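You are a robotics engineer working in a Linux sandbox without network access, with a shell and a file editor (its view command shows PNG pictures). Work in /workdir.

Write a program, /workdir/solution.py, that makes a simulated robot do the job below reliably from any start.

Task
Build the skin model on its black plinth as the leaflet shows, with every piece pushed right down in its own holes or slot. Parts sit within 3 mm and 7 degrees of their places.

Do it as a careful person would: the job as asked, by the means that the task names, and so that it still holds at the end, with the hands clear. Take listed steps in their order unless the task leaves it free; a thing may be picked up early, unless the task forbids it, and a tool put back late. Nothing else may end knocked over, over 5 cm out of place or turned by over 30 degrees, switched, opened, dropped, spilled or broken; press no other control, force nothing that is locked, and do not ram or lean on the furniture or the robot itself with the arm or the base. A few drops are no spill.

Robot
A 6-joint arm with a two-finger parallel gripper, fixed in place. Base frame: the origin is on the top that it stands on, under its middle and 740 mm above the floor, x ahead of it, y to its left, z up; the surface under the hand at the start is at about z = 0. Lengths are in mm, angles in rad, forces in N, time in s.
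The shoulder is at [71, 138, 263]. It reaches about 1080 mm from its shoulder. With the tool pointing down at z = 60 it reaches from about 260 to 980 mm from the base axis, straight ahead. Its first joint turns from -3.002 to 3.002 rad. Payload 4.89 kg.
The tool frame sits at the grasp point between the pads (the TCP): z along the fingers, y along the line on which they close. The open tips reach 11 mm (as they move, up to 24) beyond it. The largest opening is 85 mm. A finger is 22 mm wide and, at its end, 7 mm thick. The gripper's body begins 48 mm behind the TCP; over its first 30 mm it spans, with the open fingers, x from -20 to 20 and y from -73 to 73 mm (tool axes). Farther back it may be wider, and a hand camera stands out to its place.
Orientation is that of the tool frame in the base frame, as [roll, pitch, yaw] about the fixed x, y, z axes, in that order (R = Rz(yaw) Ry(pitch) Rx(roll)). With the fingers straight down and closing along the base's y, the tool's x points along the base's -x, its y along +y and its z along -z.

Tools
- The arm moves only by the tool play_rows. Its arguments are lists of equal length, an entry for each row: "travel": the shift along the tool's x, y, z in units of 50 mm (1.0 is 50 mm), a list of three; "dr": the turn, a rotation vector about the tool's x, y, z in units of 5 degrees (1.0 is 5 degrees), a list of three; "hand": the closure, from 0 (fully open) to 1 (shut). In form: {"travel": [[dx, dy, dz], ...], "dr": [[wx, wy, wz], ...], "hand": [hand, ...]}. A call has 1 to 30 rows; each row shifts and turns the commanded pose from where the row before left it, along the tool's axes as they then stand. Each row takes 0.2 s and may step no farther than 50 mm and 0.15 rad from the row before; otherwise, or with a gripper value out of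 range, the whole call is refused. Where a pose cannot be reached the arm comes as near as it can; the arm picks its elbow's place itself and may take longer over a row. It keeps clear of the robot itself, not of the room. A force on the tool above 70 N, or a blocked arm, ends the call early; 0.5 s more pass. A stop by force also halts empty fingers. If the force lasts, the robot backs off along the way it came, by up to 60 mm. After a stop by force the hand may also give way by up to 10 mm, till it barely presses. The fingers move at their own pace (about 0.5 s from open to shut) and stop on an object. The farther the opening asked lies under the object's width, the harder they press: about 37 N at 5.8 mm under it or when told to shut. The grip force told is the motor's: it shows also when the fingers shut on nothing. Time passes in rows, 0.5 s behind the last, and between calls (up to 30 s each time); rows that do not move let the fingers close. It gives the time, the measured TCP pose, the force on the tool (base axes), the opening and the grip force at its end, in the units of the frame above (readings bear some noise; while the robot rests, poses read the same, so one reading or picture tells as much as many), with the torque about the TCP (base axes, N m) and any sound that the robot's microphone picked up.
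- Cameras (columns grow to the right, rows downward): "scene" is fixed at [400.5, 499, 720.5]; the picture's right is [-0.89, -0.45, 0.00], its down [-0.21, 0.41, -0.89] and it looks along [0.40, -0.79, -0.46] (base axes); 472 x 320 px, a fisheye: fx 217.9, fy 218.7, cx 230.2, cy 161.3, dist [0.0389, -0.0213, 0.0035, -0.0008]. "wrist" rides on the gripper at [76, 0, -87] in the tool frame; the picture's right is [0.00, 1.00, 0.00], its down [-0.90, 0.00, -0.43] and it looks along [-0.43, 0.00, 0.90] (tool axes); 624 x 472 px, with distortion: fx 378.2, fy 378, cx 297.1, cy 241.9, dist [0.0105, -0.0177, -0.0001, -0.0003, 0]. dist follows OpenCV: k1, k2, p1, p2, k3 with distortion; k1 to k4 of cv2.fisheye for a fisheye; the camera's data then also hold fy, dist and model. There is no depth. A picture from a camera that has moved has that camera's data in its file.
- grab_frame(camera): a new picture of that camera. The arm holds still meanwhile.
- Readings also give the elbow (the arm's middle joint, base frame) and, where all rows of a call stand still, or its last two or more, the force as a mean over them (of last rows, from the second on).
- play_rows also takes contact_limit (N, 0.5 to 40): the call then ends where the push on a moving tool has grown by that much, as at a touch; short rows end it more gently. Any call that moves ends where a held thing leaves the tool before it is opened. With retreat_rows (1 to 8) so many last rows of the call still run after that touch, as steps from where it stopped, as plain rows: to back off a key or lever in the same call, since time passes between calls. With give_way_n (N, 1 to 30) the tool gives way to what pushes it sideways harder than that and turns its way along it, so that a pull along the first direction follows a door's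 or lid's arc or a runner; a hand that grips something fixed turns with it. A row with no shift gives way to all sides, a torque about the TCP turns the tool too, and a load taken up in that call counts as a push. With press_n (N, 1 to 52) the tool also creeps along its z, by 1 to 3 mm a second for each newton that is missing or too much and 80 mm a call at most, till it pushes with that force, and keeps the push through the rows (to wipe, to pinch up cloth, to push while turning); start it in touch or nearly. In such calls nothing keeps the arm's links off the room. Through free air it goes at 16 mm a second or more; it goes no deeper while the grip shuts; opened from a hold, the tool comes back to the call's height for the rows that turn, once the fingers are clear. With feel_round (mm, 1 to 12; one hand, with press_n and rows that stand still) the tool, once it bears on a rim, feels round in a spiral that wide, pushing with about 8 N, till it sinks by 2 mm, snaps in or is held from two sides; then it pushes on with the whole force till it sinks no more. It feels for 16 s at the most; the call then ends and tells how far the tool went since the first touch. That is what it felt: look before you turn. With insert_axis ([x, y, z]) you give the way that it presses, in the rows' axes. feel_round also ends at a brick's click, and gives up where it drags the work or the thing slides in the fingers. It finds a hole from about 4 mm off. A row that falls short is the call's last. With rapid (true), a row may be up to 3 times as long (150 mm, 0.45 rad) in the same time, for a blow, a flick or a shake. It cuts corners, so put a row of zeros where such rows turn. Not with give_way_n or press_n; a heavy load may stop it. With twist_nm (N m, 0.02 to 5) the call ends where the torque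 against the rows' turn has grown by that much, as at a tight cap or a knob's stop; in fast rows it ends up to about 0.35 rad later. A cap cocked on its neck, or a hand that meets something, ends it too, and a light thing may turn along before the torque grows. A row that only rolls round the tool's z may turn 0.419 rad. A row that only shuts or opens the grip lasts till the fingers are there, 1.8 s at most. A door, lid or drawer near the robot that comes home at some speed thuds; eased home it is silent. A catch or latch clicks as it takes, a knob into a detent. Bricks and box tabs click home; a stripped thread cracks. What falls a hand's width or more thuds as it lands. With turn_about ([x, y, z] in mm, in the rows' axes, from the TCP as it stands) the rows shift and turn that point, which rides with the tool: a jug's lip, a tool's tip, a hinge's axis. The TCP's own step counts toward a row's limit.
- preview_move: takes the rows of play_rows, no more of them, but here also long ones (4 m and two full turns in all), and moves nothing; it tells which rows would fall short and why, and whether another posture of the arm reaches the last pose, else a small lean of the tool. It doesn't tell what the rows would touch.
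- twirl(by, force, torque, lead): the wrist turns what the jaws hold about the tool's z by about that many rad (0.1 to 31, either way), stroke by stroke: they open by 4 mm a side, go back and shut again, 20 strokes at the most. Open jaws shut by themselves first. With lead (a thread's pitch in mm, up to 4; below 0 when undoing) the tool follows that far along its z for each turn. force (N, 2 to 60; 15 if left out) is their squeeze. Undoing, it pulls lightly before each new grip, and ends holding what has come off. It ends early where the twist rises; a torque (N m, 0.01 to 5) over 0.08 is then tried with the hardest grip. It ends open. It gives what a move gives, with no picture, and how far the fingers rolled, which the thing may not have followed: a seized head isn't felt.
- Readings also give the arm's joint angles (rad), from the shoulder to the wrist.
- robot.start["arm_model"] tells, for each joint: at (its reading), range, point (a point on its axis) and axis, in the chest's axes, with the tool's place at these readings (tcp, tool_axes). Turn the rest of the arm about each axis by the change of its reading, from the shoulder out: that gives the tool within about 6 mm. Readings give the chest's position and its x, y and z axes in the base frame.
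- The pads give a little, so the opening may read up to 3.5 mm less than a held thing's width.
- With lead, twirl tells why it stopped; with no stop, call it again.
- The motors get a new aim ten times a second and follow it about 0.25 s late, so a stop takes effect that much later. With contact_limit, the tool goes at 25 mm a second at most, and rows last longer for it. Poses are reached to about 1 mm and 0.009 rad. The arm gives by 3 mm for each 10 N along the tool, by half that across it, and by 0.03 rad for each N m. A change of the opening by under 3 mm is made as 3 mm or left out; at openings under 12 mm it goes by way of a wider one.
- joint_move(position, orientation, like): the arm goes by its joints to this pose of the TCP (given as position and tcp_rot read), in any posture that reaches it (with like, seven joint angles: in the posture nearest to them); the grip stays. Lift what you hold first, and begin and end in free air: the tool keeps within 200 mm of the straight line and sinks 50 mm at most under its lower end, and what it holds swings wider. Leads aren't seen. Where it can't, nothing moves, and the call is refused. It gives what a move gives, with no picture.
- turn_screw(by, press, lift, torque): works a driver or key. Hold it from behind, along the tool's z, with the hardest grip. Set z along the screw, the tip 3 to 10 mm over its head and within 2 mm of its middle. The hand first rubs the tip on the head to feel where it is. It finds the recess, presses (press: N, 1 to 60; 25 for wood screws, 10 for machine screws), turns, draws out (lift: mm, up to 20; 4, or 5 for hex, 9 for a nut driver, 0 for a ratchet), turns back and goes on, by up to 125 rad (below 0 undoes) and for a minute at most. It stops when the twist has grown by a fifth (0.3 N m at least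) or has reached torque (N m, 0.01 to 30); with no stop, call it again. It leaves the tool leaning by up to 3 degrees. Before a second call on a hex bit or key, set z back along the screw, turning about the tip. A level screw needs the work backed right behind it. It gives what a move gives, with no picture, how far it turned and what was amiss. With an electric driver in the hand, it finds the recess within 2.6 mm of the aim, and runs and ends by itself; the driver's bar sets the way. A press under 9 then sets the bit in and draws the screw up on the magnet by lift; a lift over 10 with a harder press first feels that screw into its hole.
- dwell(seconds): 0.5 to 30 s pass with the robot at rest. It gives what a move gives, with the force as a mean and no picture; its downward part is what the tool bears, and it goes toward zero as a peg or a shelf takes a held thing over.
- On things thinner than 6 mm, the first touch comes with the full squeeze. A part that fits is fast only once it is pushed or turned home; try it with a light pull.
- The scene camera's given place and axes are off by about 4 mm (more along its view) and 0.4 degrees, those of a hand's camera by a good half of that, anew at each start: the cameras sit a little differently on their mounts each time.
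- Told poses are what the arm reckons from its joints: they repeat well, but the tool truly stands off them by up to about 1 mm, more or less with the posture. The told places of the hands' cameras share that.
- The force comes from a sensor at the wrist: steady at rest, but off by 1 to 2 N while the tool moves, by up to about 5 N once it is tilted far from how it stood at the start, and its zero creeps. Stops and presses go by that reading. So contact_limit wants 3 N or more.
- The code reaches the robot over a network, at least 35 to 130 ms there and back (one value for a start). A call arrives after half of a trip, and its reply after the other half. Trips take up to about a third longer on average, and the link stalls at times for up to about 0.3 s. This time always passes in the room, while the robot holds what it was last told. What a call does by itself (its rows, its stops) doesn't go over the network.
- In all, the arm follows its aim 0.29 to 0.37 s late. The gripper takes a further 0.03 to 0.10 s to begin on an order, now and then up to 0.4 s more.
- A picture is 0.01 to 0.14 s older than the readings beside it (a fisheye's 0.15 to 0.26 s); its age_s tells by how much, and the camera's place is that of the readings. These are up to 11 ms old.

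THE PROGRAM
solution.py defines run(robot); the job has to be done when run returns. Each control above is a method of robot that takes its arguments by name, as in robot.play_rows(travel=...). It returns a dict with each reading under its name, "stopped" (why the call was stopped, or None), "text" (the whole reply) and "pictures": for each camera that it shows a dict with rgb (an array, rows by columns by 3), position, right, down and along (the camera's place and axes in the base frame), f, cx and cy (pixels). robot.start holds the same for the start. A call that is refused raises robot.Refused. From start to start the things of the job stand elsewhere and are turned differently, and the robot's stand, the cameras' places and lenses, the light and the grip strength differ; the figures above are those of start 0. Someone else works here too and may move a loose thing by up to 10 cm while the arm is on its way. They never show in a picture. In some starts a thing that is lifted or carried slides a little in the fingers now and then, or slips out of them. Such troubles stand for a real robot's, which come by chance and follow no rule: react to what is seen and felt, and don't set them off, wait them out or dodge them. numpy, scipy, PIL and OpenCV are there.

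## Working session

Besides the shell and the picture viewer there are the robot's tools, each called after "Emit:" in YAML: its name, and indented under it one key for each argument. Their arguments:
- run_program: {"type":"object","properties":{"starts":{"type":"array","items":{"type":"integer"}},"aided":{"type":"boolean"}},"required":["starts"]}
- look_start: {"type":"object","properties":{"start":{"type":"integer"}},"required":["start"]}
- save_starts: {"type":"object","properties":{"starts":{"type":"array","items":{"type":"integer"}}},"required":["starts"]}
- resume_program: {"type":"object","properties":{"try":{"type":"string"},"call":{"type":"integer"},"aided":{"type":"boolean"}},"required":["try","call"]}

Start 0 reads:
time_s: 0.0
position: [558.1, 94.1, 286.1]
tcp_rot: [3.141, -0.002, 3.14]
contact_force: [0.0, 0.0, 0.0]
moment: [0.0, 0.0, 0.0]
finger_gap: 85.2
gripper_force: 0.0
joint angles: [-0.08, 0.072, 0.0, 1.915, 1.984, 1.571, -0.08]
elbow: [90.8, 5.0, 687.3]
chest position: [-0.0, -0.0, 263.1]
chest axes: [[1.0, 0.0004, 0.0], [-0.0004, 1.0, 0.0], [0.0, 0.0, 1.0]]
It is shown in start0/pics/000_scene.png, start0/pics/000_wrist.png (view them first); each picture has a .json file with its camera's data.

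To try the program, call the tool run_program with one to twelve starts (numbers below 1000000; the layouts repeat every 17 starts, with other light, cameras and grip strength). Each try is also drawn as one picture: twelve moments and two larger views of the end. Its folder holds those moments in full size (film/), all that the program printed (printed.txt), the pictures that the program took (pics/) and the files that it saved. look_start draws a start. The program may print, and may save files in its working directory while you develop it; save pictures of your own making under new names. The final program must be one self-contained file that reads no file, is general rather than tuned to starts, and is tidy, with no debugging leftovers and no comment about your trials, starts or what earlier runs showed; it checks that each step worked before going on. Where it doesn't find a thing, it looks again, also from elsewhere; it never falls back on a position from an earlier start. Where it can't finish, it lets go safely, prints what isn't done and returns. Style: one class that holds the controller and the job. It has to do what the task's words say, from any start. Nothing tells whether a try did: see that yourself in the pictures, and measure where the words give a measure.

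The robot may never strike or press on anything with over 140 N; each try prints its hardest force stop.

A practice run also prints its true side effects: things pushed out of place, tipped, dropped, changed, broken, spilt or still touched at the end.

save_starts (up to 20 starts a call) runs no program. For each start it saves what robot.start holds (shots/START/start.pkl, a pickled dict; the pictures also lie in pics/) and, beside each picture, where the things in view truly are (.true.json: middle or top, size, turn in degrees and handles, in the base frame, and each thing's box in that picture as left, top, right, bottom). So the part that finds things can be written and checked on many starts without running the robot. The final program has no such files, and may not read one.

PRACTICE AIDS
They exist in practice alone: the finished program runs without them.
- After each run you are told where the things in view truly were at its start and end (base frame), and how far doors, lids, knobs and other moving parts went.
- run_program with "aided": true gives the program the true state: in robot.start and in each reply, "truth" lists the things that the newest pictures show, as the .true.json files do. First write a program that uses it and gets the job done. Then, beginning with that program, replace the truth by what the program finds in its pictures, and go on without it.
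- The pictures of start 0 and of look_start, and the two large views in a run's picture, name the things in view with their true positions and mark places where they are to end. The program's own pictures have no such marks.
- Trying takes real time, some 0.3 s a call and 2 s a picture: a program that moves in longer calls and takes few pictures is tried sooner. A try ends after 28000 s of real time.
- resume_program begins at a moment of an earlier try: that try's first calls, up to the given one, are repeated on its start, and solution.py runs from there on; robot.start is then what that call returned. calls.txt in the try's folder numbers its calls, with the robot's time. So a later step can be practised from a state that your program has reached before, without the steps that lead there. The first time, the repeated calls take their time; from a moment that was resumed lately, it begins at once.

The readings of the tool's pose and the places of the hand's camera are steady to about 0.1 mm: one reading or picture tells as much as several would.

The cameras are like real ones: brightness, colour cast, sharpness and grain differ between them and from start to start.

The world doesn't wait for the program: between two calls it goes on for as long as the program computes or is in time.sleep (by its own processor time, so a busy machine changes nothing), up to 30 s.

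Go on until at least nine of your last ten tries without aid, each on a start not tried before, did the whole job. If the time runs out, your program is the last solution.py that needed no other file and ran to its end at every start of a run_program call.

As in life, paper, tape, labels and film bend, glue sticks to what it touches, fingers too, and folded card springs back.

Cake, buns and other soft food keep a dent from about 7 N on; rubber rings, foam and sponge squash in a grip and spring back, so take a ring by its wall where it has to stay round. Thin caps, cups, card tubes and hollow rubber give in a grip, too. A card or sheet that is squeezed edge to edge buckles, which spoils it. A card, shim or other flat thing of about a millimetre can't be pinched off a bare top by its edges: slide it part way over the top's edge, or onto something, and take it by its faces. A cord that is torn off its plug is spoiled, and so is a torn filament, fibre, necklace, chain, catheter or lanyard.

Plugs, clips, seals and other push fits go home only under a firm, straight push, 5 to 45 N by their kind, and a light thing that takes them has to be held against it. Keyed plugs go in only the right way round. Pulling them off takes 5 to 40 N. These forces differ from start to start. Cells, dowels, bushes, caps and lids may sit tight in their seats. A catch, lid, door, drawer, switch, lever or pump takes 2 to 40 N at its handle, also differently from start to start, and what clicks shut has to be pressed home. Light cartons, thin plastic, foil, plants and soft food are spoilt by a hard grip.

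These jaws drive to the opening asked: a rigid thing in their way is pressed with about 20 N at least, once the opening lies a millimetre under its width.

```bash
cd /workdir; ls -laR . | head -50; cat start0/pics/*.json; nproc; free -g; python -V; pip list 2>/dev/null
```

```text
.:
total 16
drwxr-xr-x  4 agent agent 4096 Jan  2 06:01 .
drwxr-xr-x 22 root  root  4096 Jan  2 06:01 ..
drwxr-xr-x  2 agent agent 4096 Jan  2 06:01 pics
drwxr-xr-x  3 agent agent 4096 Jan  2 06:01 start0

./pics:
total 8
drwxr-xr-x 2 agent agent 4096 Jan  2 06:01 .
drwxr-xr-x 4 agent agent 4096 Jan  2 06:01 ..

./start0:
total 12
drwxr-xr-x 3 agent agent 4096 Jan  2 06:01 .
drwxr-xr-x 4 agent agent 4096 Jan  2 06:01 ..
drwxr-xr-x 2 agent agent 4096 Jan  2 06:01 pics

./start0/pics:
total 728
drwxr-xr-x 2 agent agent   4096 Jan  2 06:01 .
drwxr-xr-x 3 agent agent   4096 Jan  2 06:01 ..
-rw-r--r-- 1 agent agent    270 Jan  1  1970 000_scene.json
-rw-r--r-- 1 agent agent 244505 Jan  1  1970 000_scene.png
-rw-r--r-- 1 agent agent    270 Jan  1  1970 000_wrist.json
-rw-r--r-- 1 agent agent 481261 Jan  1  1970 000_wrist.png
{"position": [400.5, 499.0, 720.5], "right": [-0.8907, -0.4545, 0.0], "down": [-0.2103, 0.412, -0.8866], "along": [0.403, -0.7897, -0.4626], "f": 217.9, "cx": 230.2, "cy": 161.3, "fy": 218.7, "dist": [0.0389, -0.0213, 0.0035, -0.0008], "model": "fisheye", "age_s": 0.18}{"position": [482.9, 94.2, 372.5], "right": [0.0007, 1.0, 0.0008], "down": [0.9034, -0.001, 0.4289], "along": [0.4289, 0.0004, -0.9034], "f": 378.2, "cx": 297.1, "cy": 241.9, "fy": 378.0, "dist": [0.0105, -0.0177, -0.0001, -0.0003, 0], "model": "radial", "age_s": 0.024}2
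               total        used        free      shared  buff/cache   available
Mem:               3           0           3           0           0           3
Swap:              0           0           0
Python 3.13.15
```

View /workdir/start0/pics/000_scene.png

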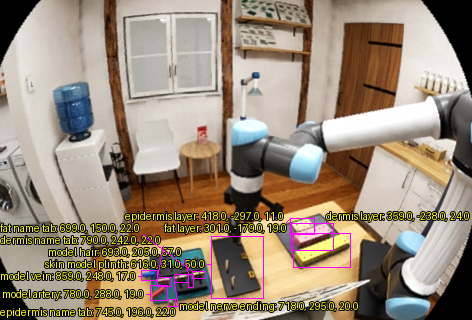

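View /workdir/start0/pics/000_wrist.png

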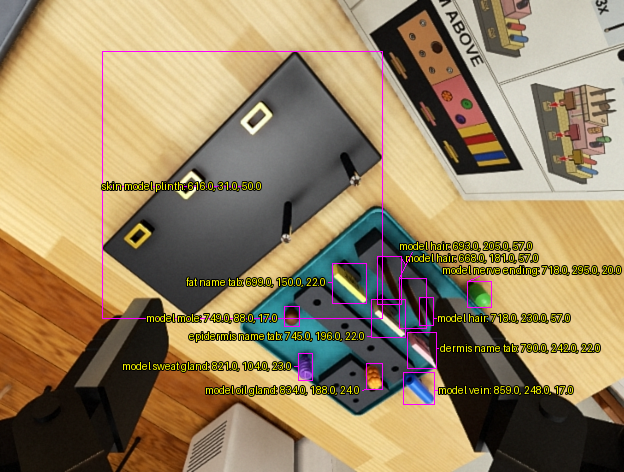

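Emit:
save_starts:
  starts: [0,1,2,3,4,5,6,7,8,9,10,11,12,13,14,15,16]

```text
shots/0: start.pkl, pics/000_scene.true.json, pics/000_wrist.true.json
shots/1: start.pkl, pics/000_scene.true.json, pics/000_wrist.true.json
shots/2: start.pkl, pics/000_scene.true.json, pics/000_wrist.true.json
shots/3: start.pkl, pics/000_scene.true.json, pics/000_wrist.true.json
shots/4: start.pkl, pics/000_scene.true.json, pics/000_wrist.true.json
shots/5: start.pkl, pics/000_scene.true.json, pics/000_wrist.true.json
shots/6: start.pkl, pics/000_scene.true.json, pics/000_wrist.true.json
shots/7: start.pkl, pics/000_scene.true.json, pics/000_wrist.true.json
shots/8: start.pkl, pics/000_scene.true.json, pics/000_wrist.true.json
shots/9: start.pkl, pics/000_scene.true.json, pics/000_wrist.true.json
shots/10: start.pkl, pics/000_scene.true.json, pics/000_wrist.true.json
shots/11: start.pkl, pics/000_scene.true.json, pics/000_wrist.true.json
shots/12: start.pkl, pics/000_scene.true.json, pics/000_wrist.true.json
shots/13: start.pkl, pics/000_scene.true.json, pics/000_wrist.true.json
shots/14: start.pkl, pics/000_scene.true.json, pics/000_wrist.true.json
shots/15: start.pkl, pics/000_scene.true.json, pics/000_wrist.true.json
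shots/16: start.pkl, pics/000_scene.true.json, pics/000_wrist.true.json
```

Emit:
look_start:
  start: 1

```text
time_s: 0.0
position: [609.4, 216.7, 433.6]
tcp_rot: [-3.141, 0.0, 3.142]
contact_force: [0.0, 0.0, 0.0]
moment: [0.0, 0.0, 0.0]
finger_gap: 85.1
gripper_force: 0.1
joint angles: [0.147, 0.197, 0.0, 1.386, 1.581, 1.571, 0.147]
elbow: [141.0, 19.0, 680.1]
chest position: [-0.0, 0.0, 263.0]
chest axes: [[1.0, 0.0, 0.0], [0.0, 1.0, 0.0], [0.0, 0.0, 1.0]]
pictures: runs/002_start1/pics/000_scene.png, runs/002_start1/pics/000_wrist.png
```

```bash
cd /workdir; ls shots/0 shots/0/pics; cat shots/0/pics/000_scene.true.json; echo; cat shots/0/pics/000_wrist.true.json; python -c "
import pickle
d=pickle.load(open('shots/0/start.pkl','rb'))
for k,v in d.items():
    if k=='pictures':
        for c,p in v.items(): print(c,{a:(b if a!='rgb' else b.shape) for a,b in p.items()})
    else: print(k,repr(v))
"
```

```text
shots/0:
pics
start.pkl

shots/0/pics:
000_scene.json
000_scene.png
000_scene.true.json
000_wrist.json
000_wrist.png
000_wrist.true.json
{"time_s": 0.0, "things": [{"name": "skin model plinth", "centre": [616.0, 31.0, 50.0], "size": [280.0, 125.0, 99.0], "yaw": -48.0, "tilt": 0, "foot_top_z": [0.0, 99.0], "box": [211, 236, 263, 298]}, {"name": "fat layer", "centre": [301.0, -179.0, 19.0], "size": [250.0, 56.0, 30.0], "yaw": 45.0, "tilt": 0, "foot_top_z": [4.0, 34.0], "box": [293, 233, 350, 267]}, {"name": "dermis layer", "centre": [359.0, -238.0, 24.0], "size": [175.0, 56.0, 40.0], "yaw": 45.0, "tilt": 0, "foot_top_z": [4.0, 44.0], "box": [291, 223, 333, 250]}, {"name": "epidermis layer", "centre": [418.0, -297.0, 11.0], "size": [95.0, 56.0, 14.0], "yaw": 45.0, "tilt": 0, "foot_top_z": [4.0, 18.0], "box": [290, 218, 314, 234]}, {"name": "model artery", "centre":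 [780.0, 288.0, 19.0], "size": [15.0, 54.0, 29.0], "yaw": -14.0, "tilt": 0, "foot_top_z": [4.0, 33.0], "box": [150, 285, 167, 300]}, {"name": "model vein", "centre": [859.0, 248.0, 17.0], "size": [15.0, 54.0, 29.0], "yaw": -52.0, "tilt": 9, "foot_top_z": [-2.0, 35.0], "box": [141, 270, 157, 280]}, {"name": "model sweat gland", "centre": [821.0, 104.0, 23.0], "size": [17.0, 17.0, 38.0], "yaw": -175.0, "tilt": 0, "foot_top_z": [4.0, 42.0]}, {"name": "model mole", "centre": [749.0, 88.0, 17.0], "size": [17.0, 17.0, 25.0], "yaw": 66.0, "tilt": 0, "foot_top_z": [4.0, 29.0]}, {"name": "model oil gland", "centre": [834.0, 188.0, 24.0], "size": [17.0, 17.0, 36.0], "yaw": -90.0, "tilt": 0, "foot_top_z": [6.0, 42.0]}, {"name": "model nerve ending", "centre": [718.0, 295.0, 20.0], "size": [17.0, 17.0, 39.0], "yaw": 41.0, "tilt": 0, "foot_top_z": [0.0, 39.0], "box": [168, 299, 175, 306]}, {"name": "model hair", "centre": [668.0, 181.0, 57.0], "size": [9.0, 9.0, 106.0], "yaw": 45.0, "tilt": 0, "foot_top_z": [4.0, 110.0]}, {"name": "model hair", "centre": [693.0, 205.0, 57.0], "size": [9.0, 9.0, 106.0], "yaw": 45.0, "tilt": 0, "foot_top_z": [4.0, 110.0], "box": [188, 274, 193, 287]}, {"name": "model hair", "centre": [718.0, 230.0, 57.0], "size": [9.0, 9.0, 106.0], "yaw": 45.0, "tilt": 0, "foot_top_z": [4.0, 110.0]}, {"name": "epidermis name tab", "centre": [745.0, 196.0, 22.0], "size": [46.0, 6.0, 36.0], "yaw": 45.0, "tilt": 0, "foot_top_z": [4.0, 40.0], "box": [174, 274, 188, 282]}, {"name": "dermis name tab", "centre": [790.0, 242.0, 22.0], "size": [46.0, 6.0, 36.0], "yaw": 45.0, "tilt": 0, "foot_top_z": [4.0, 40.0], "box": [157, 277, 171, 286]}, {"name": "fat name tab", "centre": [699.0, 150.0, 22.0], "size": [46.0, 6.0, 36.0], "yaw": 45.0, "tilt": 0, "foot_top_z": [4.0, 40.0], "box":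 [192, 271, 205, 278]}]}
{"time_s": 0.0, "things": [{"name": "skin model plinth", "centre": [616.0, 31.0, 50.0], "size": [280.0, 125.0, 99.0], "yaw": -48.0, "tilt": 0, "foot_top_z": [0.0, 99.0], "box": [102, 51, 382, 318]}, {"name": "fat layer", "centre": [301.0, -179.0, 19.0], "size": [250.0, 56.0, 30.0], "yaw": 45.0, "tilt": 0, "foot_top_z": [4.0, 34.0]}, {"name": "dermis layer", "centre": [359.0, -238.0, 24.0], "size": [175.0, 56.0, 40.0], "yaw": 45.0, "tilt": 0, "foot_top_z": [4.0, 44.0]}, {"name": "epidermis layer", "centre": [418.0, -297.0, 11.0], "size": [95.0, 56.0, 14.0], "yaw": 45.0, "tilt": 0, "foot_top_z": [4.0, 18.0]}, {"name": "model artery", "centre": [780.0, 288.0, 19.0], "size": [15.0, 54.0, 29.0], "yaw": -14.0, "tilt": 0, "foot_top_z": [4.0, 33.0]}, {"name": "model vein", "centre": [859.0, 248.0, 17.0], "size": [15.0, 54.0, 29.0], "yaw": -52.0, "tilt": 9, "foot_top_z": [-2.0, 35.0], "box": [403, 372, 434, 404]}, {"name": "model sweat gland", "centre": [821.0, 104.0, 23.0], "size": [17.0, 17.0, 38.0], "yaw": -175.0, "tilt": 0, "foot_top_z": [4.0, 42.0], "box": [298, 353, 312, 380]}, {"name": "model mole", "centre": [749.0, 88.0, 17.0], "size": [17.0, 17.0, 25.0], "yaw": 66.0, "tilt": 0, "foot_top_z": [4.0, 29.0], "box": [284, 306, 299, 326]}, {"name": "model oil gland", "centre": [834.0, 188.0, 24.0], "size": [17.0, 17.0, 36.0], "yaw": -90.0, "tilt": 0, "foot_top_z": [6.0, 42.0], "box": [366, 363, 382, 389]}, {"name": "model nerve ending", "centre": [718.0, 295.0, 20.0], "size": [17.0, 17.0, 39.0], "yaw": 41.0, "tilt": 0, "foot_top_z": [0.0, 39.0], "box": [467, 281, 491, 307]}, {"name": "model hair", "centre": [668.0, 181.0, 57.0], "size": [9.0, 9.0, 106.0], "yaw": 45.0, "tilt": 0, "foot_top_z": [4.0, 110.0], "box": [377, 256, 401, 304]}, {"name": "model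 hair", "centre": [693.0, 205.0, 57.0], "size": [9.0, 9.0, 106.0], "yaw": 45.0, "tilt": 0, "foot_top_z": [4.0, 110.0], "box": [399, 278, 426, 328]}, {"name": "model hair", "centre": [718.0, 230.0, 57.0], "size": [9.0, 9.0, 106.0], "yaw": 45.0, "tilt": 0, "foot_top_z": [4.0, 110.0], "box": [419, 297, 433, 325]}, {"name": "epidermis name tab", "centre": [745.0, 196.0, 22.0], "size": [46.0, 6.0, 36.0], "yaw": 45.0, "tilt": 0, "foot_top_z": [4.0, 40.0], "box": [371, 299, 405, 337]}, {"name": "dermis name tab", "centre": [790.0, 242.0, 22.0], "size": [46.0, 6.0, 36.0], "yaw": 45.0, "tilt": 0, "foot_top_z": [4.0, 40.0], "box": [407, 332, 436, 368]}, {"name": "fat name tab", "centre": [699.0, 150.0, 22.0], "size": [46.0, 6.0, 36.0], "yaw": 45.0, "tilt": 0, "foot_top_z": [4.0, 40.0], "box": [332, 263, 366, 303]}]}stopped None
text 'time_s: 0.0\nposition: [558.1, 94.1, 286.1]\ntcp_rot: [3.141, -0.002, 3.14]\ncontact_force: [0.0, 0.0, 0.0]\nmoment: [0.0, 0.0, 0.0]\nfinger_gap: 85.2\ngripper_force: 0.0\njoint angles: [-0.08, 0.072, 0.0, 1.915, 1.984, 1.571, -0.08]\nelbow: [90.8, 5.0, 687.3]\nchest position: [-0.0, -0.0, 263.1]\nchest axes: [[1.0, 0.0004, 0.0], [-0.0004, 1.0, 0.0], [0.0, 0.0, 1.0]]'
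time_s 0.0
position [558.1, 94.1, 286.1]
tcp_rot [3.141, -0.002, 3.14]
contact_force [0.0, 0.0, 0.0]
moment [0.0, 0.0, 0.0]
finger_gap 85.2
gripper_force 0.0
joint angles [-0.08, 0.072, 0.0, 1.915, 1.984, 1.571, -0.08]
elbow [90.8, 5.0, 687.3]
chest position [-0.0, -0.0, 263.1]
chest axes [[1.0, 0.0004, 0.0], [-0.0004, 1.0, 0.0], [0.0, 0.0, 1.0]]
scene {'position': array([400.5, 499. , 720.5]), 'right': array([-0.8907, -0.4545,  0.    ]), 'down': array([-0.2103,  0.412 , -0.8866]), 'along': array([ 0.403 , -0.7897, -0.4626]), 'f': 217.9, 'cx': 230.2, 'cy': 161.3, 'fy': 218.7, 'dist': array([ 0.0389, -0.0213,  0.0035, -0.0008]), 'model': 'fisheye', 'age_s': 0.18, 'rgb': (320, 472, 3)}
wrist {'position': array([482.9,  94.2, 372.5]), 'right': array([7.e-04, 1.e+00, 8.e-04]), 'down': array([ 0.9034, -0.001 ,  0.4289]), 'along': array([ 4.289e-01,  4.000e-04, -9.034e-01]), 'f': 378.2, 'cx': 297.1, 'cy': 241.9, 'fy': 378.0, 'dist': array([ 0.0105, -0.0177, -0.0001, -0.0003,  0.    ]), 'model': 'radial', 'age_s': 0.024, 'rgb': (472, 624, 3)}
arm_model {'at': [-0.08116, 0.07243, 0.0, 1.91428, 1.98531, 1.57097, -0.07976], 'range': [[-2.96706, 2.96706], [-1.65806, 1.95477], [0.0, 0.0], [0.03491, 2.86234], [-1.15192, 4.76475], [-2.96706, 2.96706], [-3.05433, 3.05433]], 'point': [[60.0, 0.0, 0.0], [71.2, 137.5, 0.0], [71.2, 137.5, 0.0], [91.2, 4.5, 423.9], [448.6, -24.6, 265.5], [458.9, 102.0, 265.5], [558.4, 93.9, 165.4]], 'axis': [[0.0, 0.0, 1.0], [0.081, 0.9967, 0.0], [0.0, 0.0, 0.0], [0.081, 0.9967, 0.0], [-0.081, -0.9967, 0.0], [-0.9967, 0.081, 0.0014], [-0.0015, -0.0001, -1.0]], 'slides': [False, False, False, False, False, False, False], 'tcp': [558.2, 93.9, 23.4], 'tool_axes': [[-1.0, 0.0013, 0.0015], [0.0013, 1.0, -0.0001], [-0.0015, -0.0001, -1.0]]}
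```

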